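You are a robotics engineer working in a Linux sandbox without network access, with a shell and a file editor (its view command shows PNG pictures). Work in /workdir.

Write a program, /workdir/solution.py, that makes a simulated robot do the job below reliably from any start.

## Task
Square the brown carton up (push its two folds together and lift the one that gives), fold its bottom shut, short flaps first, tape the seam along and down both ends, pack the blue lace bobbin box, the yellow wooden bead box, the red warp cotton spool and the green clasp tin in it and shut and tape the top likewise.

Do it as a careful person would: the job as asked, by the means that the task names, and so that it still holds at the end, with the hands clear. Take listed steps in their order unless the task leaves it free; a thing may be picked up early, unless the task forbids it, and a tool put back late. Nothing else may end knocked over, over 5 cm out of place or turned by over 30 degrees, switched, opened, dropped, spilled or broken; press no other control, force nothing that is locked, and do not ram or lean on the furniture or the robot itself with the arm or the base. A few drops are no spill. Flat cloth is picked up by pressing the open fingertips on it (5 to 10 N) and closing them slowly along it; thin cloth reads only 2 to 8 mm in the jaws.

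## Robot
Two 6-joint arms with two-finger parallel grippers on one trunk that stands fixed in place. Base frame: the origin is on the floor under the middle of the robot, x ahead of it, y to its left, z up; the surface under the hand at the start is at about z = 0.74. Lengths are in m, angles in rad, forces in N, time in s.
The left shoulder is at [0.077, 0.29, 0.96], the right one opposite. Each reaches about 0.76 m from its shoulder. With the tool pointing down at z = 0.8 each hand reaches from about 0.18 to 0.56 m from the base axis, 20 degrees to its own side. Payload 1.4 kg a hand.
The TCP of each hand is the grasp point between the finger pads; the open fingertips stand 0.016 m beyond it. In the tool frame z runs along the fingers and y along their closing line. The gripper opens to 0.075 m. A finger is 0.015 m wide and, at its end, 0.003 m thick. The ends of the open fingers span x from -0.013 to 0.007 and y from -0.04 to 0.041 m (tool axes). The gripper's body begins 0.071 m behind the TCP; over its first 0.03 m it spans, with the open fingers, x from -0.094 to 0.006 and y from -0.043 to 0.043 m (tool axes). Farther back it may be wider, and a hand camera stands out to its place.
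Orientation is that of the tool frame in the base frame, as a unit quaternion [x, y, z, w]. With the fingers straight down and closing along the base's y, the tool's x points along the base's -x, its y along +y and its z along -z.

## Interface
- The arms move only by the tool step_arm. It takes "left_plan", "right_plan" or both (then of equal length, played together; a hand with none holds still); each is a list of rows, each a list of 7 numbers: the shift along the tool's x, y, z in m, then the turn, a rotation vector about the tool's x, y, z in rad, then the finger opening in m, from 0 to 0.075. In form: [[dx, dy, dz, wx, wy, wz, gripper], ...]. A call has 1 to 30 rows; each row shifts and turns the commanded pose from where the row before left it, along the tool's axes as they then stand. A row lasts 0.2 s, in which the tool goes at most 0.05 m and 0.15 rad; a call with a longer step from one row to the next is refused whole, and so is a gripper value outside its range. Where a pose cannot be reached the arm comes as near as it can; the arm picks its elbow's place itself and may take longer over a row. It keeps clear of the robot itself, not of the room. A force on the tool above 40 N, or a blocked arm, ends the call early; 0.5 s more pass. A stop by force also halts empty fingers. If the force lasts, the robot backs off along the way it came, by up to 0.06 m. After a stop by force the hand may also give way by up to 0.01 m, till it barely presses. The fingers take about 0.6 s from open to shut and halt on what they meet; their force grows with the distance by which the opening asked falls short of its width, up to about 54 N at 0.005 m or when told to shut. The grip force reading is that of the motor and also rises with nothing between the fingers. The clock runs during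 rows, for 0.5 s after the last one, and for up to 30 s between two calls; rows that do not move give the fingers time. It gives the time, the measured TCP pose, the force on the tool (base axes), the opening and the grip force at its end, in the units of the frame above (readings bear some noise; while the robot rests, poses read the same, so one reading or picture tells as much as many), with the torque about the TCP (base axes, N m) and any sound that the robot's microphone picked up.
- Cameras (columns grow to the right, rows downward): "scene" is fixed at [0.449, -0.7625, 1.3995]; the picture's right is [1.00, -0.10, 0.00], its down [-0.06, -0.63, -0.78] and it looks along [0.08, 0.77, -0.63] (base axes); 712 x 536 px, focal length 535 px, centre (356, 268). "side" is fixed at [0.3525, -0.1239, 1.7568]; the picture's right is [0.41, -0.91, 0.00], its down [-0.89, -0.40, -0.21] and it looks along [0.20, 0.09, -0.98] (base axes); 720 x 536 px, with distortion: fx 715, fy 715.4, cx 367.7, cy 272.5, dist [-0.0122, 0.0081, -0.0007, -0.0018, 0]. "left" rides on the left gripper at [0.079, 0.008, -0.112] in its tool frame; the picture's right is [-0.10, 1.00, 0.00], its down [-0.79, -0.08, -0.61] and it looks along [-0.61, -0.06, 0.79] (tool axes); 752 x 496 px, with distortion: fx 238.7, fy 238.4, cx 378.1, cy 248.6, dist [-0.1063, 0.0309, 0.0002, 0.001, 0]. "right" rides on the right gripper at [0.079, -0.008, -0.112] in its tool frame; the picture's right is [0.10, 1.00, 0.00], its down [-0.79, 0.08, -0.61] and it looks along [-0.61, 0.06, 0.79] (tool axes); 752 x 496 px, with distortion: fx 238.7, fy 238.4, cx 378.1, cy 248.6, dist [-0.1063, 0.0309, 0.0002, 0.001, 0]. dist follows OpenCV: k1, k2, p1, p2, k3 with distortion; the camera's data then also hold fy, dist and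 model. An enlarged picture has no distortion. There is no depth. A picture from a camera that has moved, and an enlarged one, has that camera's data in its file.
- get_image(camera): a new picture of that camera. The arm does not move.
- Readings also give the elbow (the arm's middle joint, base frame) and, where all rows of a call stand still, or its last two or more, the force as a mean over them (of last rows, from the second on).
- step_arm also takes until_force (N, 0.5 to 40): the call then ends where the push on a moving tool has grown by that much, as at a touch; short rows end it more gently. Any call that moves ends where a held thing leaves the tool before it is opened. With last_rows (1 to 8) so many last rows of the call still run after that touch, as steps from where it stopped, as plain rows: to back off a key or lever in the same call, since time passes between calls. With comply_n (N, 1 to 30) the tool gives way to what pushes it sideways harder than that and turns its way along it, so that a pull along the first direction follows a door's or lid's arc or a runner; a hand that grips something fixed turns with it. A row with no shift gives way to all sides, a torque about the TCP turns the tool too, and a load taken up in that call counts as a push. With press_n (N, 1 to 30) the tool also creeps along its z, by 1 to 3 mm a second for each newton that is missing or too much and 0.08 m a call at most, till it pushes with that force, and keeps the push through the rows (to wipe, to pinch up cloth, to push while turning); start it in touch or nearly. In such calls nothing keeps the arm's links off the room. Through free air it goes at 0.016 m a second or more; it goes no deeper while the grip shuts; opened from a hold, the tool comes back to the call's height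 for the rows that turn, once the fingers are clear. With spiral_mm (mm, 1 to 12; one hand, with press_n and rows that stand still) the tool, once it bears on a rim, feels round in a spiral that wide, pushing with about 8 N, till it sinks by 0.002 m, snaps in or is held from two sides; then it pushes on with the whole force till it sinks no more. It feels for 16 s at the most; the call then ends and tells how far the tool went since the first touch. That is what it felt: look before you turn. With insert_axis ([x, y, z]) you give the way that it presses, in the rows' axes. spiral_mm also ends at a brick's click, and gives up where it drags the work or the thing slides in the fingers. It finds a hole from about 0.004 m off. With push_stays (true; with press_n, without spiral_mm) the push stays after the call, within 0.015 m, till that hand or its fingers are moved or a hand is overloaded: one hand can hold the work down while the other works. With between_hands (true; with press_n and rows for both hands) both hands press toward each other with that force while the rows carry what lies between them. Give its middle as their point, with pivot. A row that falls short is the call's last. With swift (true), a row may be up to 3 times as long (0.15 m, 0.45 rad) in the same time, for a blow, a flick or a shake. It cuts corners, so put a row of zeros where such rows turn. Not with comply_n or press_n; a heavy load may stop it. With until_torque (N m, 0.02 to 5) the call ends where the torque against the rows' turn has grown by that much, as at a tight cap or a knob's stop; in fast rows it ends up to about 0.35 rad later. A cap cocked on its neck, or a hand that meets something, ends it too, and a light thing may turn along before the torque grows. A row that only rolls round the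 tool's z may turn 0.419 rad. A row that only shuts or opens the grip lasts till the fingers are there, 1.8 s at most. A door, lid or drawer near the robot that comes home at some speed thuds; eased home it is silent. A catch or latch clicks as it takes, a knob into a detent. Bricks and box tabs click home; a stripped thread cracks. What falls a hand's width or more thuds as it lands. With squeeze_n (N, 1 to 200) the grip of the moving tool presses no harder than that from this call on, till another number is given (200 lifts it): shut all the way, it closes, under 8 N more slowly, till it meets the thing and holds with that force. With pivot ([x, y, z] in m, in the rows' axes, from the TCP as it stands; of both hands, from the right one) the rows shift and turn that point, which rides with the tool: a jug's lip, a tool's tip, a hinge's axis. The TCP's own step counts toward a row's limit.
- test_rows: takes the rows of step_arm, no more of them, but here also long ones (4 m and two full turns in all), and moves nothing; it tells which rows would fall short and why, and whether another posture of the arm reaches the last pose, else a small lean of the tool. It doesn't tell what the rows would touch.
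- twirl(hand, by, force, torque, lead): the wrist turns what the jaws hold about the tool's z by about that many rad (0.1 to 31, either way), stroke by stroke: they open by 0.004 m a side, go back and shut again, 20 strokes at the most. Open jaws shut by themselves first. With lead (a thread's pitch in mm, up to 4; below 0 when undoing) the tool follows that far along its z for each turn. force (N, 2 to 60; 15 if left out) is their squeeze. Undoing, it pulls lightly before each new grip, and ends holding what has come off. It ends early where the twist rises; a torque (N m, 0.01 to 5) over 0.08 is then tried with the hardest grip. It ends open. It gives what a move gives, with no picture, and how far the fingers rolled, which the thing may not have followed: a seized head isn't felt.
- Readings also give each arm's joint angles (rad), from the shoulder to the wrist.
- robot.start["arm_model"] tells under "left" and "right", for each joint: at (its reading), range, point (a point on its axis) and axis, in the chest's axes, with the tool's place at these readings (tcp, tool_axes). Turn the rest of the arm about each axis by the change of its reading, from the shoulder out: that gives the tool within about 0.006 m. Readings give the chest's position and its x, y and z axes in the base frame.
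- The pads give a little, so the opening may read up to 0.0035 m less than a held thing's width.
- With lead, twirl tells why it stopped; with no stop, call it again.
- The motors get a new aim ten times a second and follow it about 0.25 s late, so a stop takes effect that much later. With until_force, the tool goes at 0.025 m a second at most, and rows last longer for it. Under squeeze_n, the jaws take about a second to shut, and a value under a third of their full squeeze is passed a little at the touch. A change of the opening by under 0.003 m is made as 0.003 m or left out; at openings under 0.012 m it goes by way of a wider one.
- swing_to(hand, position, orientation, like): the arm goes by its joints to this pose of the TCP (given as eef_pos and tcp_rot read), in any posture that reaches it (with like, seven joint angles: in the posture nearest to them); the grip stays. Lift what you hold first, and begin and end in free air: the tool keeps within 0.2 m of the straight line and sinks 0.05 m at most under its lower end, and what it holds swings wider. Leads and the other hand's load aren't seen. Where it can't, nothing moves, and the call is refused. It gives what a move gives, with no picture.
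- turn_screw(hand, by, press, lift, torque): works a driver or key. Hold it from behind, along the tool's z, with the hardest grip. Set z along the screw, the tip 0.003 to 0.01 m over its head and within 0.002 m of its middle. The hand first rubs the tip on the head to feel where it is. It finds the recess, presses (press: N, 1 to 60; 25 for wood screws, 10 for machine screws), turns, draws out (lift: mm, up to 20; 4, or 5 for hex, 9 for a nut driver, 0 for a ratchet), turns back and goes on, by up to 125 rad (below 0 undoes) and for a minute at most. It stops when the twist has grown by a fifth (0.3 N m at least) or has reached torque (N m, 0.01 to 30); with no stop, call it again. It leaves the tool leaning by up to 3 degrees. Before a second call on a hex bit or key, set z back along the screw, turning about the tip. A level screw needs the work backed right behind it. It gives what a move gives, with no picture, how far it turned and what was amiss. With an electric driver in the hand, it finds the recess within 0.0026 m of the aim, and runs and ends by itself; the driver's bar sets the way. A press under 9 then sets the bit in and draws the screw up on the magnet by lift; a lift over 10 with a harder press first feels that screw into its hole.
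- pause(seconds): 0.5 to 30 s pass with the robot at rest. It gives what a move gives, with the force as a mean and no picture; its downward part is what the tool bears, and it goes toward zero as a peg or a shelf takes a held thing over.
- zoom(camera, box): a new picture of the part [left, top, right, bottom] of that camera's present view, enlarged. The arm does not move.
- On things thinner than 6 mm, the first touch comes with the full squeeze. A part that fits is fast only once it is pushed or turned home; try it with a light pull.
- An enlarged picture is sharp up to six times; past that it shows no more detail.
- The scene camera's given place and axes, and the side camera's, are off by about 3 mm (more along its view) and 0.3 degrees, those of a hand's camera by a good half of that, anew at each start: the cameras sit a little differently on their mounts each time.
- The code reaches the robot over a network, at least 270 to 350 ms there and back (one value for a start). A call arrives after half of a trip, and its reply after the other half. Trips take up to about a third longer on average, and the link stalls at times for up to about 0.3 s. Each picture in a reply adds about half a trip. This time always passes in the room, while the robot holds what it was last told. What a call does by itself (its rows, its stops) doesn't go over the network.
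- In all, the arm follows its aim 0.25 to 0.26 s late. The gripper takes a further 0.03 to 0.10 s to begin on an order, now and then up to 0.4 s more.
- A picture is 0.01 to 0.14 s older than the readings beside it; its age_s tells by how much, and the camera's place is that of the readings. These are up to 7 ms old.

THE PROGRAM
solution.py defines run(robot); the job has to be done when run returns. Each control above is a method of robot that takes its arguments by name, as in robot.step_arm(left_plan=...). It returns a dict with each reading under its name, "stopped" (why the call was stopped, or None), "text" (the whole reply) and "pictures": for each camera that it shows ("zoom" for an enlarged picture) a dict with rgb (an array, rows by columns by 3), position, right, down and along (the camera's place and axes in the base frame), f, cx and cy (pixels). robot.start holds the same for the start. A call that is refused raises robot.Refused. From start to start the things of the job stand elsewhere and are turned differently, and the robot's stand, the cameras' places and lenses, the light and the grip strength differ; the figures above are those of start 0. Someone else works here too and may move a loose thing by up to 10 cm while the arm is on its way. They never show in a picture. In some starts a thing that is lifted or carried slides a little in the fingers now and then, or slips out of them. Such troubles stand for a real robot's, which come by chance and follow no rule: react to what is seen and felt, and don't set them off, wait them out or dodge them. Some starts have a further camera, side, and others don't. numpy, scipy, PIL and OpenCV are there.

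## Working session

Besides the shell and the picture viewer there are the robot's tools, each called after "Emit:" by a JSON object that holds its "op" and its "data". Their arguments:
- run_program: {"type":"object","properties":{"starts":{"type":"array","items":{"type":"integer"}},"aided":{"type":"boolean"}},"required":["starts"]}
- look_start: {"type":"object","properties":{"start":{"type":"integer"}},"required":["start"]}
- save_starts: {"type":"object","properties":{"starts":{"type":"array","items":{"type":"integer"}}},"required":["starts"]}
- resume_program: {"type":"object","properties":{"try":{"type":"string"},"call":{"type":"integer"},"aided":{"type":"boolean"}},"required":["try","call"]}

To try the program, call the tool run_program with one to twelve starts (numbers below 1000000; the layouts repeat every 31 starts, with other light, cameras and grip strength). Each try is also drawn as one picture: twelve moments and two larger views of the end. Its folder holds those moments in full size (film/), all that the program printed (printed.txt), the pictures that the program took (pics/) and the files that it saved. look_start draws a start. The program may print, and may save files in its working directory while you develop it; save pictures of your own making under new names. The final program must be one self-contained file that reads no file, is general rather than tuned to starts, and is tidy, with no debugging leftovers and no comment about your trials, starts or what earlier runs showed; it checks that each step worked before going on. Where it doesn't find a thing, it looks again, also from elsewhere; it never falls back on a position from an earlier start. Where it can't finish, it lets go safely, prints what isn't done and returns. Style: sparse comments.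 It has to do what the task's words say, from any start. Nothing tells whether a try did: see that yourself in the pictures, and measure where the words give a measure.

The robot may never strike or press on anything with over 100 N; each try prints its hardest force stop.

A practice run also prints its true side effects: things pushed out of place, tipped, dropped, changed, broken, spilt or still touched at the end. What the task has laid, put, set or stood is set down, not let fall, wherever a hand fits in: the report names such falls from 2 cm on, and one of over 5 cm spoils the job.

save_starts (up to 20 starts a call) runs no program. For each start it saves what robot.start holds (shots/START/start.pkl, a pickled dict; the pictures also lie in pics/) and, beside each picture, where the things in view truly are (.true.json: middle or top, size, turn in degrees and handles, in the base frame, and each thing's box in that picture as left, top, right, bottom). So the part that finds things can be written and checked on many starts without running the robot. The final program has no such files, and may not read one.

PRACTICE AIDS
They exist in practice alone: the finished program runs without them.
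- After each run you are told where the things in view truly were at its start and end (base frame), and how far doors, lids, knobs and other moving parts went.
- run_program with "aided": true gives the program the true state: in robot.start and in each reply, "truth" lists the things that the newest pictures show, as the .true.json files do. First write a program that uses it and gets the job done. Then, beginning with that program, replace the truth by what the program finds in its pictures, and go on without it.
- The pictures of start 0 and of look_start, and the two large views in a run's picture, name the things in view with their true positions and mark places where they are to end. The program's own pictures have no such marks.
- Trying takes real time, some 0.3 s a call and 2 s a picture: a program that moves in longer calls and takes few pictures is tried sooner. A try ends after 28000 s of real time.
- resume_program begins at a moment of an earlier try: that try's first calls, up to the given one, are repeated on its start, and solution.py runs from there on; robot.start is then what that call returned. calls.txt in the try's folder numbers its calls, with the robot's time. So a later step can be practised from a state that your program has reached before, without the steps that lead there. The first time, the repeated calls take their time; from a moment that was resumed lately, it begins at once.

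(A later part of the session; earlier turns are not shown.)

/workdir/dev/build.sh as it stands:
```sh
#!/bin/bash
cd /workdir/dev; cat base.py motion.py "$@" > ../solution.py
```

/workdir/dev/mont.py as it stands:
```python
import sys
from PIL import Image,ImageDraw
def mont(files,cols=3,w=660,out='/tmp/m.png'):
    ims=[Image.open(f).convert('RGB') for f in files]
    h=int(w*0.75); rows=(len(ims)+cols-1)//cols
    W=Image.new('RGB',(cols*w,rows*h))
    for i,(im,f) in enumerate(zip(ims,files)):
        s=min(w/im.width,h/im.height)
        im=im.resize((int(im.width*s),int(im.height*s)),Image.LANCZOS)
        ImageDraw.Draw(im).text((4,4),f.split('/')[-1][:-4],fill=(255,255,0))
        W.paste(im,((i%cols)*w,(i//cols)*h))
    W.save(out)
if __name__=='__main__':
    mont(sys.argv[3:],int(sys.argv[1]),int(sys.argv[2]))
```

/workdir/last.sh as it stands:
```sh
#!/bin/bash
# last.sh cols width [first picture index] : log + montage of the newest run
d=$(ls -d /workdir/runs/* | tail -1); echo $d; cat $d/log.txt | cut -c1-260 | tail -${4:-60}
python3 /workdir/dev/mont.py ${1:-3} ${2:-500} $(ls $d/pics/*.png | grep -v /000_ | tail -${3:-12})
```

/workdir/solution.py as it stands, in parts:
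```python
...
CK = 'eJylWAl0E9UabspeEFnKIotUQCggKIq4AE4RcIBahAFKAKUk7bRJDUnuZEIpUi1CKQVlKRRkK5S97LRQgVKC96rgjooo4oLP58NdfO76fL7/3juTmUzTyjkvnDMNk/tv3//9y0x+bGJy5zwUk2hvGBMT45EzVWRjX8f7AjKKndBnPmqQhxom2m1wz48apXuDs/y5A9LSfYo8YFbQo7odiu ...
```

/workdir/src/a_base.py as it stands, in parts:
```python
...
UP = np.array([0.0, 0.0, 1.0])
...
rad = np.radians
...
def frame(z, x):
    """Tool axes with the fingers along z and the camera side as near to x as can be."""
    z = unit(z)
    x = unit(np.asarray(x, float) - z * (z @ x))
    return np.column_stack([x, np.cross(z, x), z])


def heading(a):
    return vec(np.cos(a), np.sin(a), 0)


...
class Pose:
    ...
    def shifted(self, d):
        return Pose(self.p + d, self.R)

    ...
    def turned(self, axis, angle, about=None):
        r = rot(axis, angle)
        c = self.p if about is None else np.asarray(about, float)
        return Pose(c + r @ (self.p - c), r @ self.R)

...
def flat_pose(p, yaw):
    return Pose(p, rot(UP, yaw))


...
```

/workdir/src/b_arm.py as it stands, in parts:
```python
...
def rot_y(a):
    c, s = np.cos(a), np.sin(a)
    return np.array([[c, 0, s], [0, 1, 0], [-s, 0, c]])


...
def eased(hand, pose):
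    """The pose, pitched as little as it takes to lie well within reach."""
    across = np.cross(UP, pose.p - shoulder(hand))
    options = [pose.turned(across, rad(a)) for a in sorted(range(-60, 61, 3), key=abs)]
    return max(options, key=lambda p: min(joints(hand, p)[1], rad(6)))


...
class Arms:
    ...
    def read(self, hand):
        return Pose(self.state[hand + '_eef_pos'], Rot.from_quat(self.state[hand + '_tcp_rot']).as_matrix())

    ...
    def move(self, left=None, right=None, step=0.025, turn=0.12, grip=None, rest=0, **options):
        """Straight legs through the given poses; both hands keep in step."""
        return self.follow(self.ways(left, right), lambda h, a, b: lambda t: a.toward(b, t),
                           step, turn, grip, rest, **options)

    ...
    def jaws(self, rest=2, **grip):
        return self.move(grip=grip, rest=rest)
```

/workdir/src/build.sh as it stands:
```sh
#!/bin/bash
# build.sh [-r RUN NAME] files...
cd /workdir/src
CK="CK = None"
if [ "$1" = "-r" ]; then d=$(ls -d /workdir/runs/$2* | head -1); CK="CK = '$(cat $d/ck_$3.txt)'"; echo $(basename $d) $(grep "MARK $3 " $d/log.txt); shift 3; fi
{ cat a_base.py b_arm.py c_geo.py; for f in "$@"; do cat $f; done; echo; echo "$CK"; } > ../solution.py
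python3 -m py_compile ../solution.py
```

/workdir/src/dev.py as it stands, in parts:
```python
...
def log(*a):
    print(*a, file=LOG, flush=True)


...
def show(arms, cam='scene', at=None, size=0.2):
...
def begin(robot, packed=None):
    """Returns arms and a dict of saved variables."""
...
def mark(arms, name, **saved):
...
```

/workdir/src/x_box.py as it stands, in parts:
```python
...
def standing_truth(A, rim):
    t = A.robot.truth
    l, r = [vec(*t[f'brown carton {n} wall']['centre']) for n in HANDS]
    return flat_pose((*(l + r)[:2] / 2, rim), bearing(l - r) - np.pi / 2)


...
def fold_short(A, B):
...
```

```bash
cd /workdir/src; cat x_sq.py x_box.py x_t.py x_gun1.py
```

```text
def flat_truth(A):
    t = A.robot.truth['brown carton back wall']
    v = -unit(vec(*t['axis'][:2], 0)); u = np.cross(v, UP)
    return flat_pose(vec(*t['centre'][:2], TABLE) - 0.07 * u, bearing(v))


def drag(A, F, G):
    spots = {'left': vec(-0.02, 0.1, 0.009), 'right': vec(-0.02, -0.1, 0.010)}
    def pose(h, P, dz=0, over=0):
        out = unit((P(spots[h]) - shoulder(h)) * (1, 1, 0))
        return tip_pose(P(spots[h]) + dz * UP + over * unit(G(spots[h]) - F(spots[h])), mix(-UP, out, rad(12)), -out)
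    A.travel(*[pose(h, F, 0.06) for h in HANDS], grip={'left': 0, 'right': 0})
    A.move(*[pose(h, F, 0.002) for h in HANDS])
    A.move(*[[pose(h, F)] * 5 + [pose(h, F.toward(G, k / 4)) for k in range(1, 5)] + [pose(h, G, 0, 0.012)] for h in HANDS], step=0.009, press_n=7)
    A.move(*[pose(h, G, 0.06) for h in HANDS])
    for h in HANDS:
        A.reset(h)


def square(A, F, dz=None, half=False):
    v = F.R[:, 0]; u = np.cross(v, UP)
    o = F.p - 0.07 * u
    def blocker(gap, lift=0, tilt=27, push=0):
        P = tip_pose(o - (gap + 0.103) * u + (lift + dz['left']) * UP, mix(-UP, u, rad(tilt)), -v)
        return leaning('left', P, push * (u - 0.3 * UP))
    def lifter(angle, lean, force=(0, 0), depth=0.011, lift=0, gap=0):
        C = o + (0.1 + gap + dz['u']) * u + (0.006 + lift + dz['right']) * UP + 0.14 * mix(u, UP, rad(angle))
        z = mix(-UP, u, rad(lean))
        n = mix(u, UP, rad(lean))
        P = tip_pose(C + depth * z + (0.011 + 0.2 * depth + 8 * depth ** 2) * n, z, u)
        return leaning('right', P, -force[0] * u - force[1] * UP, C)
    if dz is None:
        dz = {'left': 0, 'right': 0, 'u': 0}
        A.travel(blocker(0.012, 0.06), lifter(2, 0, lift=0.06, gap=0.012), grip={'right': 0.045})
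        dz.update(A.feel(left=blocker(0.012), right=lifter(2, 0, gap=0.012)))
        A.move(blocker(0.012, -0.003), lifter(2, 0, gap=0.012, lift=0.004))
        A.move(right=lifter(2, 0, gap=-0.038, lift=0.004), step=0.008, rest=1)
        dz['u'] = (A.read('right').p - lifter(2, 0).p) @ u
        log('dz', dz)
        show(A, at=F.p, size=0.3)
        mark(A, 'touch', F=F, dz=dz)
    if not half:
        plan = [(2, 8), (2, 16), (3, 23), (8, 23)]
        A.move([blocker(0.012, -0.003, push=0.6 * f) for a, f in plan], [lifter(a, 0, (f, 0), lift=0.003) for a, f in plan], step=0.015)
        plan = [(16, 19), (26, 14), (36, 10), (45, 7)]
        A.move([blocker(0.012, -0.003, push=0.5 * f) for a, f in plan], [lifter(a, -5, (f, 0)) for a, f in plan], step=0.012)
        mark(A, 'half', F=F, dz=dz)
    plan = [(55, -3, 6, 1), (65, 2, 5.5, 3), (75, 8, 5, 6), (85, 12, 4.5, 8)]
    A.move(blocker(0.012, -0.002, 45), [lifter(a, l, (f, d)) for a, l, f, d in plan], step=0.015)
    A.move([blocker(0.05, 0.02, 45), blocker(0.13, 0.2, 20)], step=0.04)
    plan = [(95, 15, 3.5, 9), (105, 18, 2.5, 9), (115, 20, 1.5, 9), (125, 20, 1, 8), (134, 20, 1, 9)]
    A.move(right=[lifter(a, l, (f, d)) for a, l, f, d in plan], step=0.012)
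    A.robot.pause(seconds=25)
    show(A, at=F.p, size=0.3)
    A.move(right=[lifter(a, 20, (1, d)) for a, d in ((130, 5), (115, 5), (100, 4), (90, 2))] + [lifter(85, 0, lift=0.06, gap=0.02)], step=0.015)
    show(A, at=F.p, size=0.3)


def roll_path(a, b, corners, clear=0.012):
    """From level pose a to level pose b, tipping forward on the way; corners are (ahead, up) from the middle."""
    path = [a]
    for t in np.linspace(0, 1, 15):
        P = a.toward(b, t) * Pose((0, 0, 0), rot_y(np.pi / 2 * t))
        low = min((P.R @ (x, 0, z))[2] for x, z in corners)
        path.append(Pose((*P.p[:2], TABLE - low + clear * min(1, 3 * t)), P.R))
    return path + [Pose(b.p, path[-1].R)]


def stand_up(A, a, b):
    """Pinches the upper near flap of the lying carton and stands the carton with that end up."""
    corners = [(x, z) for x in (-0.125, 0.125) for z in (-0.073, 0.073)]
    def poses(along, slant, start):
        z = heading(slant)
        g = Pose((-0.106, along, 0.0715), frame(z, np.cross(UP, z)))
        tipped = a * Pose((0, 0, 0), np.eye(3)).turned((0, 1, 0), start, (0.12, 0, -0.073))
        way = []
        for t in np.linspace(0, 1, 13)[1:]:
            P = flat_pose(tipped.p, a.yaw).toward(b, t) * Pose((0, 0, 0), rot_y(start + t * (np.pi / 2 - start)))
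            low = min((P.R @ (x, 0, z))[2] for x, z in corners)
            way.append(Pose((*P.p[:2], TABLE - low + 0.02 * min(1, 3 * t)), P.R) * g)
        entry = Pose(a(g.p), (tipped * g).R)
        return [entry.back(0.04).shifted(-0.05 * a.R[:, 0]), entry, tipped * g] + way + [way[-1].shifted(-0.02 * UP)]
    options = [(along, rad(s), rad(t)) for along, s in ((0.03, -35), (0.02, -42), (0, -50)) for t in (10, 15, 20, 25, 30)]
    best = max(options, key=lambda o: min(margin('left', poses(*o)), rad(15)) - 0.1 * o[2])
    way = poses(*best)
    log('pinch', best[0], np.degrees(best[1:]), np.degrees(margin('left', way)))
    go(A, [(a, (0.125, 0.11, 0.075))], left=way[0], grip={'left': 0.07})
    A.move(left=way[1], step=0.02)
    show(A, at=a.p, size=0.3)
    A.move(left=way[1].toward(way[2], 0.6), grip={'left': 0.035}, step=0.015)
    A.move(left=way[2], grip={'left': 0.02}, step=0.015)
    A.jaws(left=0)
    show(A, at=a.p, size=0.3)
    A.move(left=way[3:-1], step=0.03)
    show(A, at=a.p, size=0.3)
    A.move(left=way[-1], step=0.008, rest=1)
    A.jaws(left=0.045)
    A.move(left=eased('left', way[-1].back(0.03).shifted(0.04 * UP)))
    show(A, at=a.p, size=0.3)


def standing_truth(A, rim):
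    t = A.robot.truth
    l, r = [vec(*t[f'brown carton {n} wall']['centre']) for n in HANDS]
    return flat_pose((*(l + r)[:2] / 2, rim), bearing(l - r) - np.pi / 2)


def short_flap(hand, angle):
    s = -SIDE[hand]
    return Pose((0, s * 0.1015, -0.003), rot((1, 0, 0), s * angle))


def short_pose(hand, angle, inward, across, roll, offset, gap=0.004):
    s = -SIDE[hand]
    return tip_pose(short_flap(hand, angle)((offset, s * gap, 0.05)), (np.tan(across), -s * np.tan(inward), -1), heading(roll))


def fold_short(A, B):
    balls = hand_balls()
    style = {}
    for h in HANDS:
        def score(o):
            poses = [short_pose(h, rad(a), *o) for a in (0, 90, 135)]
            m = margin(h, [B * p for p in poses]) / rad(20)
            for a, p in zip((90, 135), poses[1:]):
                if m < 0.3:
                    break
                b = placed(p, balls)
                m = min(m, *[clear_of_box(b, flat_pose((x, 0, -0.015), 0), (0.0015, 0.1, 0.085)) / 0.015 for x in (-0.0715, 0.0715)],
                        clear_of_box(b[balls[:, 2] < -0.02], short_flap(h, rad(a)) * flat_pose((0, 0, 0.035), 0), (0.067, 0.0015, 0.035)) / 0.008,
                        (-SIDE[h] * b[:, 1] - b[:, 3]).min() / 0.025 + 0.4)
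            return m
        style[h] = max(((rad(i), rad(a), rad(r), o) for i in (10, 15, 20) for a in (-15, 0, 10, 20, 25, 30) for r in range(0, 360, 15) for o in (-0.03, -0.015, 0, 0.015, 0.03)), key=score)
        log(h, 'short', score(style[h]), np.degrees(style[h][:3]), style[h][3])
    at = lambda h, a, gap=0.004: B * short_pose(h, rad(a), *style[h], gap)
    go(A, [(B.shifted(-0.05 * UP), (0.075, 0.105, 0.12))], **{h: at(h, 0, 0.035) for h in HANDS}, grip={'left': 0, 'right': 0})
    for angles in (0, 15, 30), (45, 60), (75, 90), (105, 120, 135):
        A.move(*[[at(h, a) for a in angles] for h in HANDS], step=0.01)
        show(A, at=B.p, size=0.25)
    A.robot.pause(seconds=4)
    A.move(*[[at(h, a) for a in (120, 105, 90, 75)] + [eased(h, at(h, 75).shifted(d * UP)) for d in (0.04, 0.09)] for h in HANDS], step=0.015)
    show(A, at=B.p, size=0.25)


def run(robot):
    A, S = begin(robot, CK)
    t = A.robot.truth['brown carton']
    a = flat_pose((*t['centre'][:2], TABLE + 0.073), rad(t['yaw'] + 90))
    b = flat_pose((0.45, -0.15, TABLE + 0.124), rad(25))
    stand_up(A, a, b)
    mark(A, 'stood')
    fold_short(A, standing_truth(A, 0.91) if A.robot.truth['brown carton']['tilt'] > 45 else flat_pose((0.45, -0.15, 0.91), rad(25)))
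    mark(A, 'short')
def run(robot):
    A, S = begin(robot, CK)
    a = flat_pose((0.438, -0.085, TABLE + 0.073), rad(2))
    box = [(a, (0.125, 0.11, 0.075))]
    go(A, box, left=Pose((0.3, 0.3, 0.98), frame((0.4, 0, -1), (-1, 0, 0))))
    def pinch(depth, pitch, side, slant=rad(10)):
        z = heading(slant)
        g = tip_pose((-0.12 + depth, 0.03, 0.0715), z, side * np.cross(UP, z))
        return g.turned((0, 1, 0), rad(pitch), (-0.12, 0, 0.0715))
    for side in (1, -1):
        for p in (20, 30, 40):
            log(side, p, [np.round(np.degrees(joints('right', a * pinch(d, p, side).shifted(s))[0])) for d, s in ((0.03, 0), (0.03, vec(-0.05, 0, 0)))])
    g = a * pinch(0.028, 35, 1)
    go(A, box, right=g.shifted((-0.05, 0, 0.0)), grip={'right': 0.07})
    A.move(right=g.shifted((0.008, 0, 0)), step=0.015)
    show(A, at=a.p, size=0.25)
    A.robot.get_image(camera='right')
    A.move(right=g.shifted((0.012, 0, 0.025)), step=0.008, grip={'right': 0}, rest=3)
    show(A, at=a.p, size=0.25)
    A.robot.get_image(camera='right')
    A.move(right=g.shifted((0.03, 0, 0.1)), step=0.02)
    show(A, at=a.p, size=0.25)
    A.robot.get_image(camera='right')
    P = g.shifted((0.1, -0.05, 0.14)).turned((0, 1, 0), rad(45))
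    A.move(right=[P.toward(A.cmd['right'], 0.5).shifted(0.02 * UP), P], step=0.02)
    show(A, at=a.p, size=0.25)
    A.robot.get_image(camera='right')
    mark(A, 'hang')
def gun_pose(roller, T, lam):
    u = -mix(UP, T, rad(lam)); n = np.cross(UP, T)
    return Pose(roller, np.column_stack([u, np.cross(n, u), n]))


def gun_grip(back, tilt, flip):
    return Pose((-back, 0.033, -0.007), frame((np.sin(tilt), 0, -np.cos(tilt)), (1 if flip else -1, 0, 0)))


def run(robot):
    A, S = begin(robot, CK)
    t = A.robot.truth['red tape gun']
    C = flat_pose(t['centre'], rad(t['yaw']))
    G = C * flat_pose((0.1415, -0.0505, 0), 0)
    g = gun_grip(0.22, 0, False)
    P = G * g
    A.travel(left=Pose((0.3, 0.3, 1.0), frame((0.4, 0, -1), (-1, 0, 0))), right=P.back(0.12), grip={'right': 0.05})
    A.move(right=P, rest=1)
    A.jaws(right=0)
    show(A, at=C.p)
    turn = rad(58) - C.yaw
    A.move(right=[P.shifted(0.012 * UP)] + [P.turned(UP, turn * k / 4, C.p).shifted(0.012 * UP) for k in range(1, 5)] + [P.turned(UP, turn, C.p)], step=0.02)
    A.jaws(right=0.05)
    G = G.turned(UP, turn, C.p)
    A.move(right=A.cmd['right'].back(0.08))
    g = gun_grip(0.19, rad(15), True)
    P = G * g
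    A.travel(right=P.back(0.08))
    show(A, at=C.p)
    A.move(right=P, rest=1)
    A.jaws(right=0)
    show(A, at=C.p)
    A.move(right=P.shifted(0.15 * UP))
    show(A, at=C.p + 0.1 * UP)
    T = heading(rad(115))
    c = vec(*A.robot.truth['brown carton back wall']['centre'][:2], 0.751)
    at = lambda s, z, lam: gun_pose(c + s * T + (z + 0.012) * UP, T, lam) * g
    A.travel(right=at(-0.08, 0.06, 20))
    show(A, at=c + 0.1 * UP, size=0.3)
    mark(A, 'air', c=c, g=g)
    for z in (0.01, -0.003, -0.008):
        A.move(right=at(-0.08, z, 20), step=0.01, rest=1)
    show(A, at=c + 0.1 * UP)
    for s in (-0.04, 0.0, 0.04):
        A.move(right=at(s, -0.008, 20), step=0.008, rest=1)
    show(A, at=c + 0.1 * UP)
    mark(A, 'laid', c=c, g=g)
    A.move(right=at(0.04, 0.03, 20), step=0.008, rest=1)
    show(A, at=c + 0.1 * UP)
```

View /workdir/start0/pics/000_scene.png

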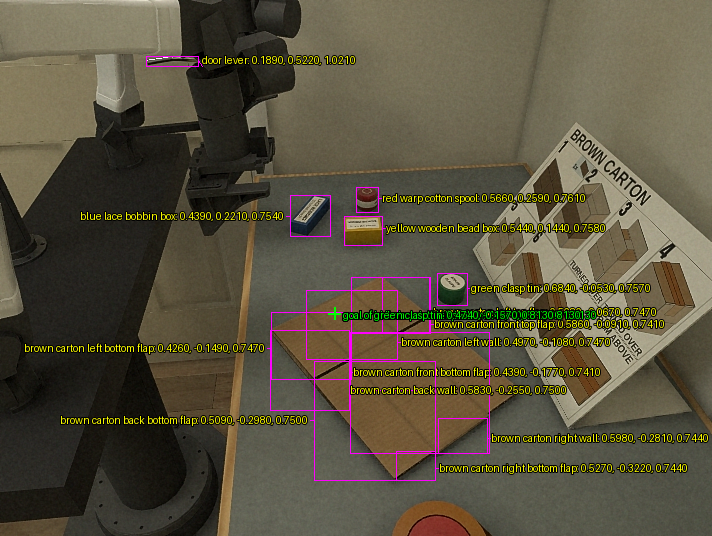

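```bash
cd /workdir; cat shots/24/pics/000_scene.true.json | head -c 6000; ls runs; ls shots/24/pics; cat st.py; python3 st.py
```

```text
{"time_s": 0.0, "things": [{"name": "brown carton", "centre": [0.395, -0.1, 0.741], "size": [0.2, 0.1, 0.003], "yaw": -90.0, "tilt": 0, "foot_top_z": [0.74, 0.743]}, {"name": "blue lace bobbin box", "centre": [0.352, 0.221, 0.754], "size": [0.115, 0.04, 0.028], "yaw": -176.0, "tilt": 0, "foot_top_z": [0.74, 0.768], "box": [376, 175, 428, 214]}, {"name": "brown carton inside", "top": [0.35, -0.1, 0.813], "size": [0.188, 0.128], "yaw": -90.0}, {"name": "yellow wooden bead box", "centre": [0.601, 0.135, 0.758], "size": [0.075, 0.05, 0.036], "yaw": -154.0, "tilt": 0, "foot_top_z": [0.74, 0.776], "box": [460, 256, 501, 290]}, {"name": "red warp cotton spool", "centre": [0.259, 0.109, 0.761], "size": [0.047, 0.047, 0.043], "yaw": -59.0, "tilt": 0, "foot_top_z": [0.74, 0.783], "box": [337, 192, 350, 218]}, {"name": "green clasp tin", "centre": [0.489, 0.201, 0.757], "size": [0.049, 0.049, 0.035], "yaw": -168.0, "tilt": 0, "foot_top_z": [0.74, 0.775], "box": [437, 213, 462, 240]}, {"name": "brown carton left bottom flap", "centre": [0.313, -0.07, 0.747], "handles": [[0.286, -0.092, 0.748]], "moves": "turns", "axis": [0.0, -1.0, 0.03], "pivot": [0.348, -0.07, 0.747], "now": 0.0, "shut_open": [90.0, 0.0], "box": [276, 246, 342, 306]}, {"name": "brown carton front bottom flap", "centre": [0.31, -0.1, 0.741], "handles": [[0.282, -0.068, 0.741]], "moves": "turns", "axis": [0.0, 1.0, 0.0], "pivot": [0.345, -0.1, 0.741], "now": 0.0, "shut_open": [90.0, 0.0], "box": [274, 246, 316, 307]}, {"name": "brown carton left wall", "centre": [0.395, -0.07, 0.747], "moves": "turns", "axis": [-1.0, 0.0, 0.0], "pivot": [0.395, -0.14, 0.748], "now": 2.0, "shut_open":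 [90.0, 0.0], "box": [302, 261, 380, 332]}, {"name": "brown carton back bottom flap", "centre": [0.309, -0.24, 0.75], "handles": [[0.282, -0.272, 0.75]], "moves": "turns", "axis": [0.0, -1.0, 0.0], "pivot": [0.345, -0.24, 0.75], "now": 0.0, "shut_open": [90.0, 0.0], "box": [204, 290, 299, 384]}, {"name": "brown carton back wall", "centre": [0.395, -0.24, 0.75], "moves": "turns", "axis": [-1.0, 0.0, 0.0], "pivot": [0.395, -0.34, 0.748], "now": 178.0, "shut_open": [90.0, 0.0], "box": [230, 306, 340, 418]}, {"name": "brown carton left top flap", "centre": [0.477, -0.07, 0.747], "handles": [[0.504, -0.07, 0.747]], "moves": "turns", "axis": [0.0, 1.0, -0.03], "pivot": [0.441, -0.07, 0.747], "now": 0.0, "shut_open": [90.0, 0.0], "box": [340, 284, 408, 352]}, {"name": "brown carton front top flap", "centre": [0.48, -0.1, 0.741], "handles": [[0.508, -0.1, 0.741]], "moves": "turns", "axis": [0.0, -1.0, 0.0], "pivot": [0.445, -0.1, 0.741], "now": 0.0, "shut_open": [90.0, 0.0], "box": [341, 302, 409, 379]}, {"name": "brown carton back top flap", "centre": [0.48, -0.24, 0.75], "handles": [[0.508, -0.24, 0.75]], "moves": "turns", "axis": [0.0, 1.0, 0.0], "pivot": [0.445, -0.24, 0.75], "now": 0.0, "shut_open": [90.0, 0.0], "box": [274, 335, 369, 441]}, {"name": "red tape gun", "centre": [0.414, -0.486, 0.769], "size": [0.307, 0.125, 0.058], "yaw": 10.0, "tilt": 0, "foot_top_z": [0.74, 0.798], "handles": [[0.325, -0.519, 0.769]], "box": [109, 439, 261, 536]}, {"name": "door lever", "centre": [0.089, 0.522, 1.021], "handles": [[0.058, 0.444, 1.022]], "moves": "turns", "axis": [0.0, -1.0, 0.0], "pivot": [0.128, 0.502, 1.02], "now": -0.0, "shut_open": [0.0, 40.0], "box": [361, 0, 386, 8]}]}002_start1
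004_start17
005_start29
006_start27
007_start27
008_start27
009_start27
010_start27
011_start27
012_start27
013_start27
014_start27
015_start17
016_start17
017_start17
018_start17
019_start27
020_start27
021_start27
022_start27
023_start24
024_start24
025_start24
026_start24
027_start24
028_start24
029_start24
030_start24
000_left.json
000_left.png
000_left.true.json
000_right.json
000_right.png
000_right.true.json
000_scene.json
000_scene.png
000_scene.true.json
000_side.json
000_side.png
000_side.true.json
import json,pickle,numpy as np
names=set()
for s in range(31):
    d=pickle.load(open(f'shots/{s}/start.pkl','rb'))
    th={}
    for c in d['pictures']:
        for t in json.load(open(f'shots/{s}/pics/000_{c}.true.json'))['things']:
            th[t['name']]=t
    names|=set(th)
    c=th.get('brown carton back wall')
    ax=c['axis']
    print(s,'S' if 'side' in d['pictures'] else '-',np.round(d['pictures']['scene']['position'],2),'bw',c['centre'],round(np.degrees(np.arctan2(-ax[1],-ax[0]))),end=' ')
    print(' '.join(f"{n[:3]}({t['centre'][0]:.2f},{t['centre'][1]:.2f},{t.get('yaw')})" for n,t in sorted(th.items()) if not n.startswith('brown') and not n.startswith('door')))
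print(names)
0 S [ 0.45 -0.76  1.4 ] bw [0.583, -0.255, 0.75] 30 blu(0.44,0.22,-117.0) gre(0.68,-0.05,-70.0) red(0.57,0.26,95.0) yel(0.54,0.14,-2.0)
1 S [ 0.34 -0.68  1.57] bw [0.416, -0.253, 0.75] -10 blu(0.45,0.21,10.0) gre(0.53,0.12,14.0) red(0.37,0.14,-70.0) yel(0.62,0.05,-94.0)
2 S [ 0.21 -0.6   1.51] bw [0.333, -0.136, 0.75] -37 blu(0.32,0.30,145.0) gre(0.48,0.27,-60.0) red(0.42,0.18,88.0) yel(0.55,0.17,-116.0)
3 S [ 0.23 -1.    1.58] bw [0.523, -0.194, 0.75] 15 blu(0.41,0.13,-137.0) gre(0.50,0.24,-32.0) red(0.56,0.11,-31.0) yel(0.70,0.04,40.0)
4 S [ 0.37 -0.76  1.41] bw [0.494, -0.27, 0.75] -11 blu(0.64,0.07,88.0) gre(0.55,0.24,-101.0) red(0.44,0.15,-101.0) yel(0.66,0.19,109.0)
5 S [-0.13 -1.3   1.75] bw [0.413, -0.235, 0.75] -17 blu(0.41,0.17,71.0) gre(0.54,0.20,111.0) red(0.55,0.10,39.0) yel(0.64,-0.00,157.0)
6 S [ 0.16 -0.7   1.36] bw [0.445, -0.19, 0.75] 0 blu(0.37,0.21,80.0) gre(0.47,0.11,-9.0) red(0.58,0.09,24.0) yel(0.63,0.24,33.0)
7 S [ 0.15 -0.85  1.88] bw [0.495, -0.29, 0.75] 0 blu(0.33,0.07,-85.0) gre(0.46,0.21,23.0) red(0.53,-0.00,175.0) yel(0.61,0.13,71.0)
8 S [ 0.27 -0.69  1.32] bw [0.428, -0.165, 0.75] -27 blu(0.48,0.26,-93.0) gre(0.42,0.13,24.0) red(0.68,0.24,-90.0) yel(0.57,0.17,-28.0)
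9 S [ 0.18 -1.04  1.59] bw [0.507, -0.204, 0.75] 40 blu(0.32,0.10,-13.0) gre(0.61,0.03,39.0) red(0.46,0.13,-90.0) yel(0.35,0.19,14.0)
10 S [ 0.3  -0.8   1.43] bw [0.445, -0.264, 0.75] 15 blu(0.42,0.16,-23.0) gre(0.66,0.02,-102.0) red(0.62,0.12,-64.0) yel(0.48,0.04,31.0)
11 S [ 0.   -0.65  1.34] bw [0.413, -0.191, 0.75] 28 blu(0.34,0.13,88.0) gre(0.43,0.09,-116.0) red(0.41,0.25,-138.0) yel(0.51,0.15,-101.0)
12 S [ 0.33 -0.61  1.54] bw [0.431, -0.273, 0.75] -14 blu(0.64,0.04,-128.0) gre(0.49,0.28,159.0) red(0.63,0.24,159.0) yel(0.52,0.07,40.0)
13 S [ 0.1  -0.54  1.42] bw [0.47, -0.155, 0.75] -6 blu(0.74,0.23,-136.0) gre(0.57,0.17,-127.0) red(0.36,0.24,152.0) yel(0.55,0.38,141.0)
14 S [0.76 0.42 1.54] bw [0.517, -0.217, 0.75] -1 blu(0.43,0.11,13.0) gre(0.42,0.20,7.0) red(0.61,-0.44,-1.0) red(0.70,0.19,-1.0) yel(0.54,0.11,-75.0)
15 S [ 0.21 -0.65  1.55] bw [0.426, -0.208, 0.75] -18 blu(0.31,0.17,81.0) gre(0.52,0.21,-103.0) red(0.42,0.13,-64.0) yel(0.59,0.20,-84.0)
16 S [ 0.34 -0.72  1.34] bw [0.504, -0.245, 0.75] -4 blu(0.46,0.17,-130.0) gre(0.60,0.07,-155.0) red(0.62,0.30,109.0) yel(0.60,0.17,-123.0)
17 S [-0.23 -0.95  1.51] bw [0.446, -0.283, 0.75] 25 blu(0.38,0.10,76.0) gre(0.55,0.14,13.0) red(0.47,-0.50,16.0) red(0.62,-0.10,-52.0) yel(0.48,0.03,-54.0)
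18 S [ 0.23 -0.72  1.52] bw [0.419, -0.257, 0.75] -59 blu(0.36,0.07,94.0) gre(0.41,0.19,-77.0) red(0.54,0.13,-39.0) yel(0.58,0.02,20.0)
19 S [-0.06 -0.81  1.4 ] bw [0.249, -0.291, 0.75] -63 blu(0.62,0.06,108.0) gre(0.48,0.02,-154.0) red(0.34,-0.00,-71.0) yel(0.57,-0.07,-60.0)
20 S [ 0.18 -0.58  1.53] bw [0.526, -0.186, 0.75] 38 blu(0.39,0.22,-151.0) gre(0.45,0.12,43.0) red(0.60,0.13,-28.0) yel(0.58,0.24,-93.0)
21 S [ 0.19 -0.65  1.4 ] bw [0.495, -0.14, 0.75] 0 blu(0.37,0.20,99.0) gre(0.68,0.20,8.0) red(0.51,0.15,149.0) yel(0.52,0.28,-80.0)
22 S [ 0.23 -0.76  1.82] bw [0.409, -0.224, 0.75] 9 blu(0.36,0.19,101.0) gre(0.60,0.30,81.0) red(0.50,0.13,-48.0) yel(0.38,0.34,86.0)
23 S [ 0.09 -0.59  1.33] bw [0.399, -0.143, 0.75] 2 blu(0.33,0.26,-83.0) gre(0.65,0.12,12.0) red(0.50,0.29,161.0) yel(0.46,0.37,-13.0)
24 S [ 0.71 -0.44  1.62] bw [0.395, -0.24, 0.75] 0 blu(0.35,0.22,-176.0) gre(0.49,0.20,-168.0) red(0.41,-0.49,10.0) red(0.26,0.11,-59.0) yel(0.60,0.14,-154.0)
25 S [ 0.62 -0.58  1.48] bw [0.431, -0.199, 0.75] 11 blu(0.41,0.27,134.0) gre(0.56,0.23,-91.0) red(0.39,0.16,-52.0) yel(0.58,0.13,-104.0)
26 S [ 0.63 -0.55  1.54] bw [0.534, -0.125, 0.75] 68 blu(0.34,0.32,39.0) gre(0.60,0.25,48.0) red(0.46,0.13,41.0) yel(0.51,0.25,67.0)
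27 S [ 0.79 -0.66  1.37] bw [0.462, -0.084, 0.75] -3 blu(0.44,0.24,-130.0) gre(0.72,0.13,-51.0) red(0.54,0.26,105.0) yel(0.66,0.26,-20.0)
28 S [ 0.71 -0.39  1.6 ] bw [0.515, -0.184, 0.75] 10 blu(0.38,0.17,-75.0) gre(0.38,0.30,79.0) red(0.51,-0.42,-11.0) red(0.46,0.12,93.0) yel(0.61,0.33,-130.0)
29 S [ 0.66 -0.52  1.63] bw [0.573, -0.007, 0.75] 105 blu(0.34,0.20,-113.0) gre(0.42,0.35,96.0) red(0.54,-0.38,11.0) red(0.56,0.25,-72.0) yel(0.45,0.24,31.0)
30 S [ 0.14 -0.68  1.43] bw [0.302, -0.115, 0.75] -3 blu(0.36,0.20,11.0) gre(0.43,0.31,-46.0) red(0.54,0.26,150.0) yel(0.49,0.11,-91.0)
{'red tape gun', 'red warp cotton spool', 'green clasp tin', 'brown carton right wall', 'door lever', 'brown carton back top flap', 'brown carton right top flap', 'brown carton left bottom flap', 'brown carton back bottom flap', 'door', 'brown carton front bottom flap', 'brown carton right bottom flap', 'brown carton left top flap', 'brown carton back wall', 'brown carton left wall', 'brown carton inside', 'yellow wooden bead box', 'brown carton front top flap', 'brown carton', 'blue lace bobbin box'}
```

```bash
cd /workdir/src; sed -i 's/g = a \* pinch(0.028, 35, 1)/g = a * pinch(0.028, 35, -1)/' x_t.py; ./build.sh -r 028 square dev.py x_t.py; cat fake.py; python3 fake.py 24; cat /tmp/fake/log.txt | cut -c1-220
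```

```text
028_start24 == MARK square call 27
"""Dry run of solution.py on a perfect robot: catches typos and reach problems."""
import sys,pickle,json,os,numpy as np
from scipy.spatial.transform import Rotation as Rot
os.makedirs('/tmp/fake',exist_ok=True); os.chdir('/tmp/fake')
s=int(sys.argv[1]); ns={'__name__':'solution'}
exec(open('/workdir/solution.py').read(),ns)
class R:
    class Refused(Exception): pass
    def __init__(r):
        r.start=pickle.load(open(f'/workdir/shots/{s}/start.pkl','rb'))
        r.start['truth']=[t for c in r.start['pictures'] for t in json.load(open(f'/workdir/shots/{s}/pics/000_{c}.true.json'))['things']]
        r.st={k:v for k,v in r.start.items() if k not in('pictures','truth')}; r.st['text']=''
        if ns.get('CK'):
            cmd=ns['loads'](ns['zlib'].decompress(ns['base64'].b64decode(ns['CK'])))[1]
            for h,P in cmd.items(): r.st[h+'_eef_pos']=r.start[h+'_eef_pos']=P.p; r.st[h+'_tcp_rot']=r.start[h+'_tcp_rot']=Rot.from_matrix(P.R).as_quat()
    def step_arm(r,**k):
        for h in('left','right'):
            p=np.array(r.st[h+'_eef_pos']);Q=Rot.from_quat(r.st[h+'_tcp_rot'])
            for w in k.get(h+'_plan',[]):
                assert np.linalg.norm(w[:3])<=.0501 and np.linalg.norm(w[3:6])<=.1501,w
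                p=p+Q.apply(w[:3]);Q=Q*Rot.from_rotvec(w[3:6]);r.st[h+'_opening']=w[6]
            r.st[h+'_eef_pos']=p;r.st[h+'_tcp_rot']=Q.as_quat()
        r.st['time']+=.85+.2*len(k.get('left_plan',k.get('right_plan')))
        return dict(r.st)
    def swing_to(r,**k): return dict(r.st)
    def pause(r,seconds): r.st['time']+=seconds; return dict(r.st)
    def get_image(r,camera): return {'pictures':{camera:r.start['pictures'][camera]},'truth':r.start['truth']}
    def zoom(r,camera,box): return {'pictures':{'zoom':r.start['pictures'][camera]},'truth':r.start['truth']}
ns['Arms'].feel=lambda self,**p:(self.move(**p),{h:0 for h in p})[1]
if len(sys.argv)>2: exec(sys.argv[2],ns)
ns['run'](R())
L=open('log.txt').read().split('\n')
print('\n'.join(l for l in L if '!!' in l or 'MARK' in l)); print([l for l in L if l.startswith('#')][-1])
== MARK hang call 42
#42 t15 r [427 -112 1017] e[-0 -0 0|0 -0 0] F[0 -1 -0] o0.0 ['']
   route left 1 0.1
#28 t2 l [300 300 980] e[-0 0 0|0 -0 -0] F[0 0 0] o0.0 ['']
1 20 [array([ 52.,  17., 168., -69., 127., 109.]), array([ 64.,  11., 173., -64., 138., 117.])]
1 30 [array([ 50.,   4., 163., -42., 121., 116.]), array([ 61.,  -4., 168., -34., 130., 124.])]
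1 40 [array([ 47.,  -2., 157., -21., 114., 120.]), array([ 58., -10., 163., -14., 122., 129.])]
-1 20 [array([ 66.,  20., 151., -50., 139., -62.]), array([ 76.,  15., 154., -40., 148., -52.])]
-1 30 [array([ 64.,  12., 147., -27., 132., -53.]), array([ 74.,   8., 149., -18., 139., -43.])]
-1 40 [array([ 61.,   8., 141.,  -9., 124., -48.]), array([ 71.,   4., 144.,  -3., 130., -39.])]
   route right 2 0.004
#29 t6 r [277 -62 877] e[-0 -0 -0|0 0 0] F[0 -1 -0] o70.0 ['']
#30 t8 r [335 -62 877] e[-0 0 -0|0 0 0] F[0 -1 -0] o70.0 ['']
   PIC31 bb=0 bt=0 bw=178 fb=0 ft=0 lb=0 lt=0 lw=2 carton[0.395, -0.1, 0.741] -90.0 0 pe gun[0.414, -0.486, 0.769] 10.0 0
#33 t10 r [339 -62 902] e[-0 0 0|0 0 0] F[0 -1 -0] o0.0 ['']
   PIC34 bb=0 bt=0 bw=178 fb=0 ft=0 lb=0 lt=0 lw=2 carton[0.395, -0.1, 0.741] -90.0 0 pe gun[0.414, -0.486, 0.769] 10.0 0
#36 t12 r [357 -62 977] e[-0 -0 0|0 0 0] F[0 -1 -0] o0.0 ['']
   PIC37 bb=0 bt=0 bw=178 fb=0 ft=0 lb=0 lt=0 lw=2 carton[0.395, -0.1, 0.741] -90.0 0 pe gun[0.414, -0.486, 0.769] 10.0 0
#39 t14 r [427 -112 1017] e[-0 -0 0|0 -0 0] F[0 -1 -0] o0.0 ['']
   PIC40 bb=0 bt=0 bw=178 fb=0 ft=0 lb=0 lt=0 lw=2 carton[0.395, -0.1, 0.741] -90.0 0 pe gun[0.414, -0.486, 0.769] 10.0 0
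#42 t15 r [427 -112 1017] e[-0 -0 0|0 -0 0] F[0 -1 -0] o0.0 ['']
== MARK hang call 42
```

Emit:
{"op": "resume_program", "data": {"try": "028_start24", "call": 27, "aided": true}}

```text
start 24: the program ran to its end; ended at 94 s after 15 calls; force stops 0; side effects: carton back bottom is still touched; picture: runs/031_start24/film.png
truly, at the start (base frame, m): brown carton middle [0.395, -0.1, 0.741], turned -90.0 degrees; blue lace bobbin box middle [0.352, 0.221, 0.754], turned -176.0 degrees; brown carton inside top [0.35, -0.1, 0.813], turned -90.0 degrees; yellow wooden bead box middle [0.601, 0.135, 0.758], turned -154.0 degrees; red warp cotton spool middle [0.259, 0.109, 0.761], turned -59.0 degrees; green clasp tin middle [0.489, 0.201, 0.757], turned -168.0 degrees; brown carton left bottom flap middle [0.313, -0.07, 0.747], turned to 0.0 degrees (shut 90.0, open 0.0); brown carton front bottom flap middle [0.31, -0.1, 0.741], turned to 0.0 degrees (shut 90.0, open 0.0); brown carton left wall middle [0.395, -0.07, 0.747], turned to 2.0 degrees (shut 90.0, open 0.0); brown carton back bottom flap middle [0.309, -0.24, 0.75], turned to 0.0 degrees (shut 90.0, open 0.0); brown carton back wall middle [0.395, -0.24, 0.75], turned to 178.0 degrees (shut 90.0, open 0.0); brown carton left top flap middle [0.477, -0.07, 0.747], turned to 0.0 degrees (shut 90.0, open 0.0); brown carton front top flap middle [0.48, -0.1, 0.741], turned to 0.0 degrees (shut 90.0, open 0.0); brown carton back top flap middle [0.48, -0.24, 0.75], turned to 0.0 degrees (shut 90.0, open 0.0); red tape gun middle [0.414, -0.486, 0.769], turned 10.0 degrees; door lever middle [0.089, 0.522, 1.021], turned to -0.0 degrees (shut 0.0, open 40.0)
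truly, at the end (base frame, m): brown carton middle [0.327, -0.137, 0.861], turned -89.0 degrees; blue lace bobbin box middle [0.352, 0.221, 0.754], turned -176.0 degrees; brown carton inside top [0.375, -0.136, 0.93], turned -89.0 degrees; yellow wooden bead box middle [0.601, 0.135, 0.758], turned -154.0 degrees; red warp cotton spool middle [0.259, 0.109, 0.761], turned -59.0 degrees; green clasp tin middle [0.489, 0.201, 0.757], turned -168.0 degrees; brown carton back bottom flap middle [0.431, -0.134, 0.998], turned to -12.0 degrees (shut 90.0, open 0.0); brown carton back wall middle [0.458, -0.133, 0.918], turned to 89.6 degrees (shut 90.0, open 0.0); brown carton left bottom flap middle [0.358, -0.034, 0.965], turned to -0.0 degrees (shut 90.0, open 0.0); brown carton right bottom flap middle [0.362, -0.237, 0.965], turned to 0.0 degrees (shut 90.0, open 0.0); brown carton left wall middle [0.391, -0.033, 0.89], turned to 90.4 degrees (shut 90.0, open 0.0); brown carton front bottom flap middle [0.293, -0.137, 0.94], turned to 0.2 degrees (shut 90.0, open 0.0); brown carton right wall middle [0.394, -0.237, 0.889], turned to 90.4 degrees (shut 90.0, open 0.0); brown carton back top flap middle [0.492, -0.133, 0.839], turned to 0.0 degrees (shut 90.0, open 0.0); brown carton left top flap middle [0.423, -0.033, 0.814], turned to -0.0 degrees (shut 90.0, open 0.0); brown carton right top flap middle [0.427, -0.236, 0.814], turned to -0.0 degrees (shut 90.0, open 0.0)
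truly, parts that move: brown carton left bottom flap turns from 90 (shut) to 0 (open) degrees: 0 at the start, 0 to 0 on the way, -0 at the end; brown carton front bottom flap turns from 90 (shut) to 0 (open) degrees: 0 at the start, 0 to 0.2 on the way, 0.2 at the end; brown carton left wall turns from 90 (shut) to 0 (open) degrees: 2 at the start, 2 to 92.2 on the way, 90.4 at the end; brown carton back bottom flap turns from 90 (shut) to 0 (open) degrees: 0 at the start, -29.8 to 0 on the way, -12 at the end; brown carton back wall turns from 90 (shut) to 0 (open) degrees: 178 at the start, 87.8 to 178 on the way, 89.6 at the end; brown carton left top flap turns from 90 (shut) to 0 (open) degrees: 0 at the start, 0 to 0 on the way, -0 at the end; brown carton front top flap turns from 90 (shut) to 0 (open) degrees: 0 at the start, 0 to 0.6 on the way, 0.6 at the end; brown carton back top flap turns from 90 (shut) to 0 (open) degrees: 0 at the start, 0 to 0 on the way, 0 at the end
```

```bash
cd /workdir; ./last.sh 4 480 8 30
```

```text
/workdir/runs/031_start24
   route left 1 0.1
#28 t75 l [300 299 978] e[-0 -1 -1|-1 0 -0] F[3 0 1] o0.0 
1 20 [array([ 52.,  17., 168., -69., 127., 109.]), array([ 64.,  11., 173., -64., 138., 117.])]
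1 30 [array([ 50.,   4., 163., -42., 121., 116.]), array([ 61.,  -4., 168., -34., 130., 124.])]
1 40 [array([ 47.,  -2., 157., -21., 114., 120.]), array([ 58., -10., 163., -14., 122., 129.])]
-1 20 [array([ 66.,  20., 151., -50., 139., -62.]), array([ 76.,  15., 154., -40., 148., -52.])]
-1 30 [array([ 64.,  12., 147., -27., 132., -53.]), array([ 74.,   8., 149., -18., 139., -43.])]
-1 40 [array([ 61.,   8., 141.,  -9., 124., -48.]), array([ 71.,   4., 144.,  -3., 130., -39.])]
   route right 2 0.004
#29 t80 r [276 -60 878] e[-1 1 1|0 0 0] F[-0 -1 2] o70.2 
#30 t81 r [335 -64 878] e[-0 -2 1|0 0 -1] F[-1 -0 1] o70.2 
   PIC31 bb=0 bt=0 bw=88 fb=0 ft=0 lb=-0 lt=-0 lw=92 rb=0 rt=-0 rw=92 carton[0.438, -0.085, 0.741] -88.0 0
#33 t85 r [344 -62 911] e[5 0 8|1 -2 -1] F[-0 0 -1] o2.1 
   PIC34 bb=-30 bt=0 bw=89 fb=0 ft=1 lb=-0 lt=-0 lw=91 rb=0 rt=-0 rw=91 carton[0.439, -0.086, 0.742] -90.0 1
#36 t88 r [356 -62 976] e[-1 -0 -2|0 0 -0] F[-2 -1 -3] o2.1 
   PIC37 bb=-11 bt=0 bw=89 fb=0 lb=-0 lt=-0 lw=91 rb=0 rt=-0 rw=91 carton[0.388, -0.085, 0.795] -89.0 23
#39 t91 r [427 -112 1018] e[-0 -1 1|0 0 -0] F[-5 -2 -4] o2.1 
   PIC40 bb=-12 bt=0 bw=90 fb=0 lb=-0 lt=-0 lw=90 rb=0 rt=-0 rw=90 carton[0.326, -0.137, 0.861] -89.0 67
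#42 t94 r [428 -112 1018] e[1 -1 0|0 0 -1] F[-3 -2 -2] o2.1 
== MARK hang call 42
```

View /tmp/m.png

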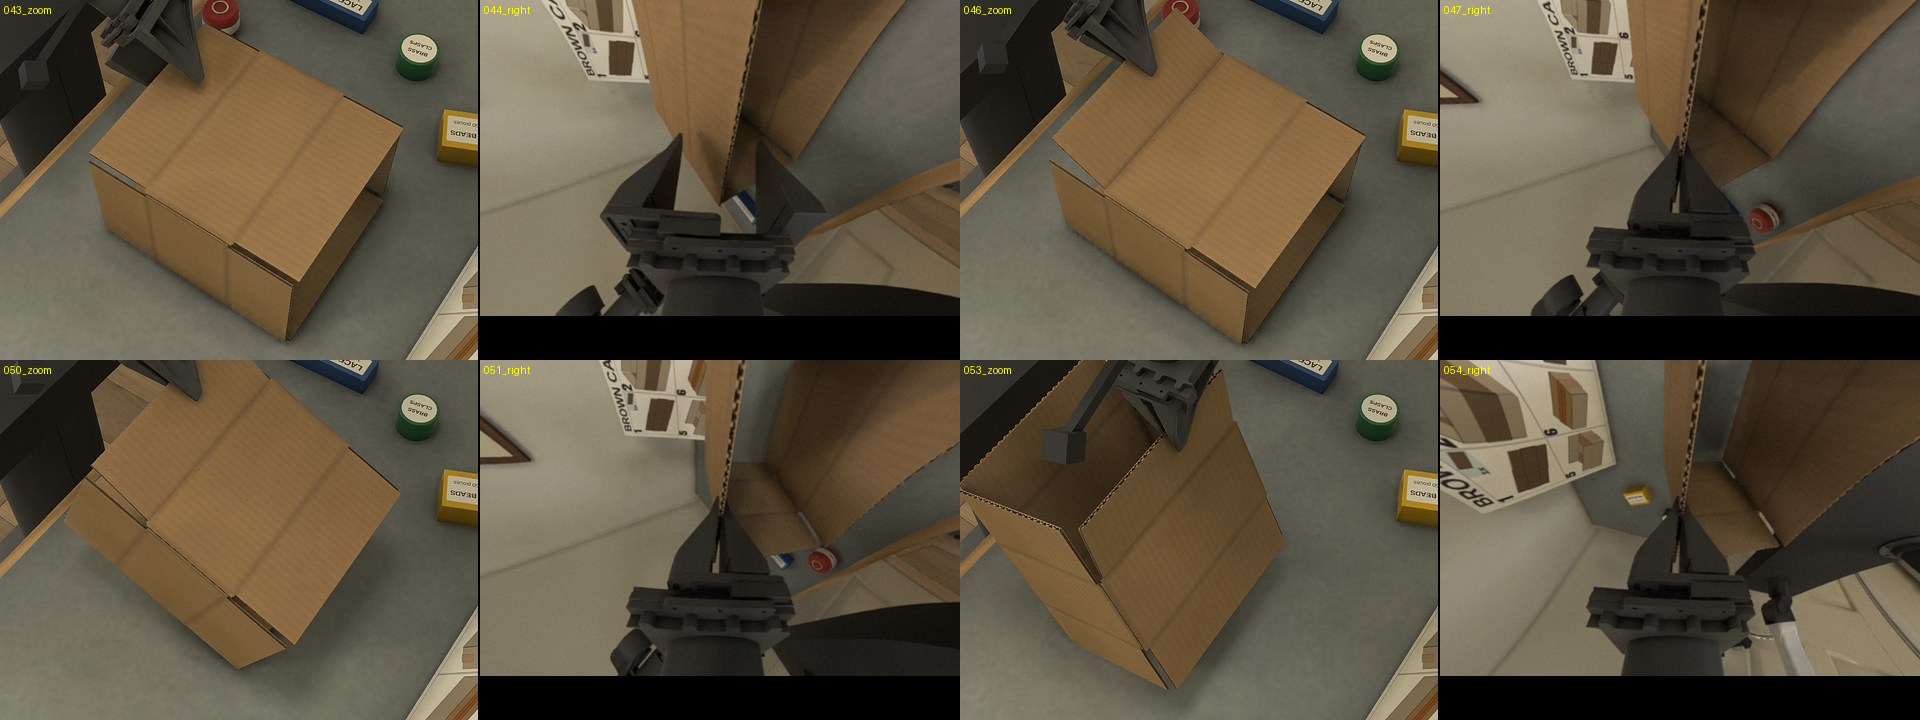

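```bash
cd /workdir/src; python3 - <<'E'
s=open('x_box.py').read()
i=s.index('def standing_truth'); j=s.index('def run(')
open('x_short.py','w').write(s[i:j])
E
cat > x_t.py <<'E'
def held(B, tilt, pitch, along=0.03, slant=rad(10)):
    """Tool pose that holds the far flap of a carton standing at B and tipped back by tilt on its near foot."""
    hinge = Pose((0.0715, along, 0), np.eye(3)).turned((0, 1, 0), -tilt, (-0.073, 0, -0.17)).p
    z = rot_y(pitch) @ heading(slant)
    return B * Pose(hinge - 0.058 * (rot_y(pitch) @ (1, 0, 0)), frame(z, (0, -1, 0)))


def run(robot):
    A, S = begin(robot, CK)
    B = flat_pose((0.44, -0.16, 0.91), rad(25))
    p = rad(80)
    A.move(right=held(B, rad(22), p).shifted(0.015 * UP), step=0.025)
    show(A, at=B.p, size=0.3)
    A.move(right=[held(B, rad(t), p) for t in (22, 15, 8, 0)], step=0.012, rest=1)
    show(A, at=B.p, size=0.3)
    A.jaws(right=0.04)
    A.move(right=[eased('right', A.cmd['right'].shifted(d * UP)) for d in (0.03, 0.06)])
    show(A, at=B.p, size=0.3)
    mark(A, 'stood')
    B = standing_truth(A, 0.91)
    log(B.p, np.degrees(B.yaw))
    fold_short(A, B)
    mark(A, 'short')
E
./build.sh -r 031 hang dev.py x_short.py x_t.py; python3 fake.py 24 "standing_truth=lambda A,r: flat_pose((0.44,-0.16,0.91),rad(25))"; cat /tmp/fake/log.txt | cut -c1-160 | grep -v PIC
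```

```text
031_start24 == MARK hang call 42
== MARK stood call 50
== MARK short call 63
#63 t30 r [446 -220 1029] e[-0 -0 0|0 0 -0] F[0 -1 -0] o0.0 ['']
#43 t2 r [416 -138 1024] e[0 -0 0|0 0 -0] F[0 -1 -0] o0.0 ['']
#45 t5 r [483 -107 967] e[0 -0 -0|0 0 -0] F[0 -1 -0] o0.0 ['']
#47 t6 r [483 -107 967] e[0 -0 -0|0 0 -0] F[0 -1 -0] o40.0 ['']
#48 t8 r [483 -107 1027] e[0 -0 0|0 -0 -0] F[0 -1 -0] o40.0 ['']
#50 t9 r [483 -107 1027] e[0 -0 0|0 -0 -0] F[0 -1 -0] o40.0 ['']
== MARK stood call 50
[ 0.44 -0.16  0.91] 25.0
left short 1.010919080566019 [ 20.  10. 180.] -0.03
right short 0.9045823661366182 [ 10.  20. 180.] -0.015
   route left 1 0.004
   route right 3 0.001
#51 t14 l [350 -45 972] e[0 -0 -0|0 0 -0] F[0 0 0] o0.0 ['']
#51 t14 r [480 -295 972] e[-0 -0 0|0 0 -0] F[0 -1 -0] o0.0 
#52 t17 l [374 -96 967] e[0 -0 -0|0 0 -0] F[0 0 0] o0.0 ['']
#52 t17 r [456 -243 967] e[-0 -0 0|0 0 -0] F[0 -1 -0] o0.0 
#54 t19 l [383 -114 950] e[0 -0 -0|0 0 -0] F[0 0 0] o0.0 ['']
#54 t19 r [448 -226 950] e[0 -0 0|0 0 -0] F[0 -1 -0] o0.0 
#56 t20 l [386 -122 926] e[0 -0 -0|0 0 -0] F[0 0 0] o0.0 ['']
#56 t20 r [444 -218 926] e[0 -0 0|0 0 -0] F[0 -1 -0] o0.0 
#58 t22 l [381 -112 889] e[0 -0 -0|0 0 -0] F[0 0 0] o0.0 ['']
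#58 t22 r [449 -228 889] e[-0 -0 0|0 0 -0] F[0 -1 -0] o0.0 
#61 t29 l [385 -120 1029] e[0 -0 -0|-0 -0 0] F[0 0 0] o0.0 ['']
#61 t29 r [446 -220 1029] e[-0 -0 0|0 0 -0] F[0 -1 -0] o0.0 
#63 t30 r [446 -220 1029] e[-0 -0 0|0 0 -0] F[0 -1 -0] o0.0 ['']
== MARK short call 63
```

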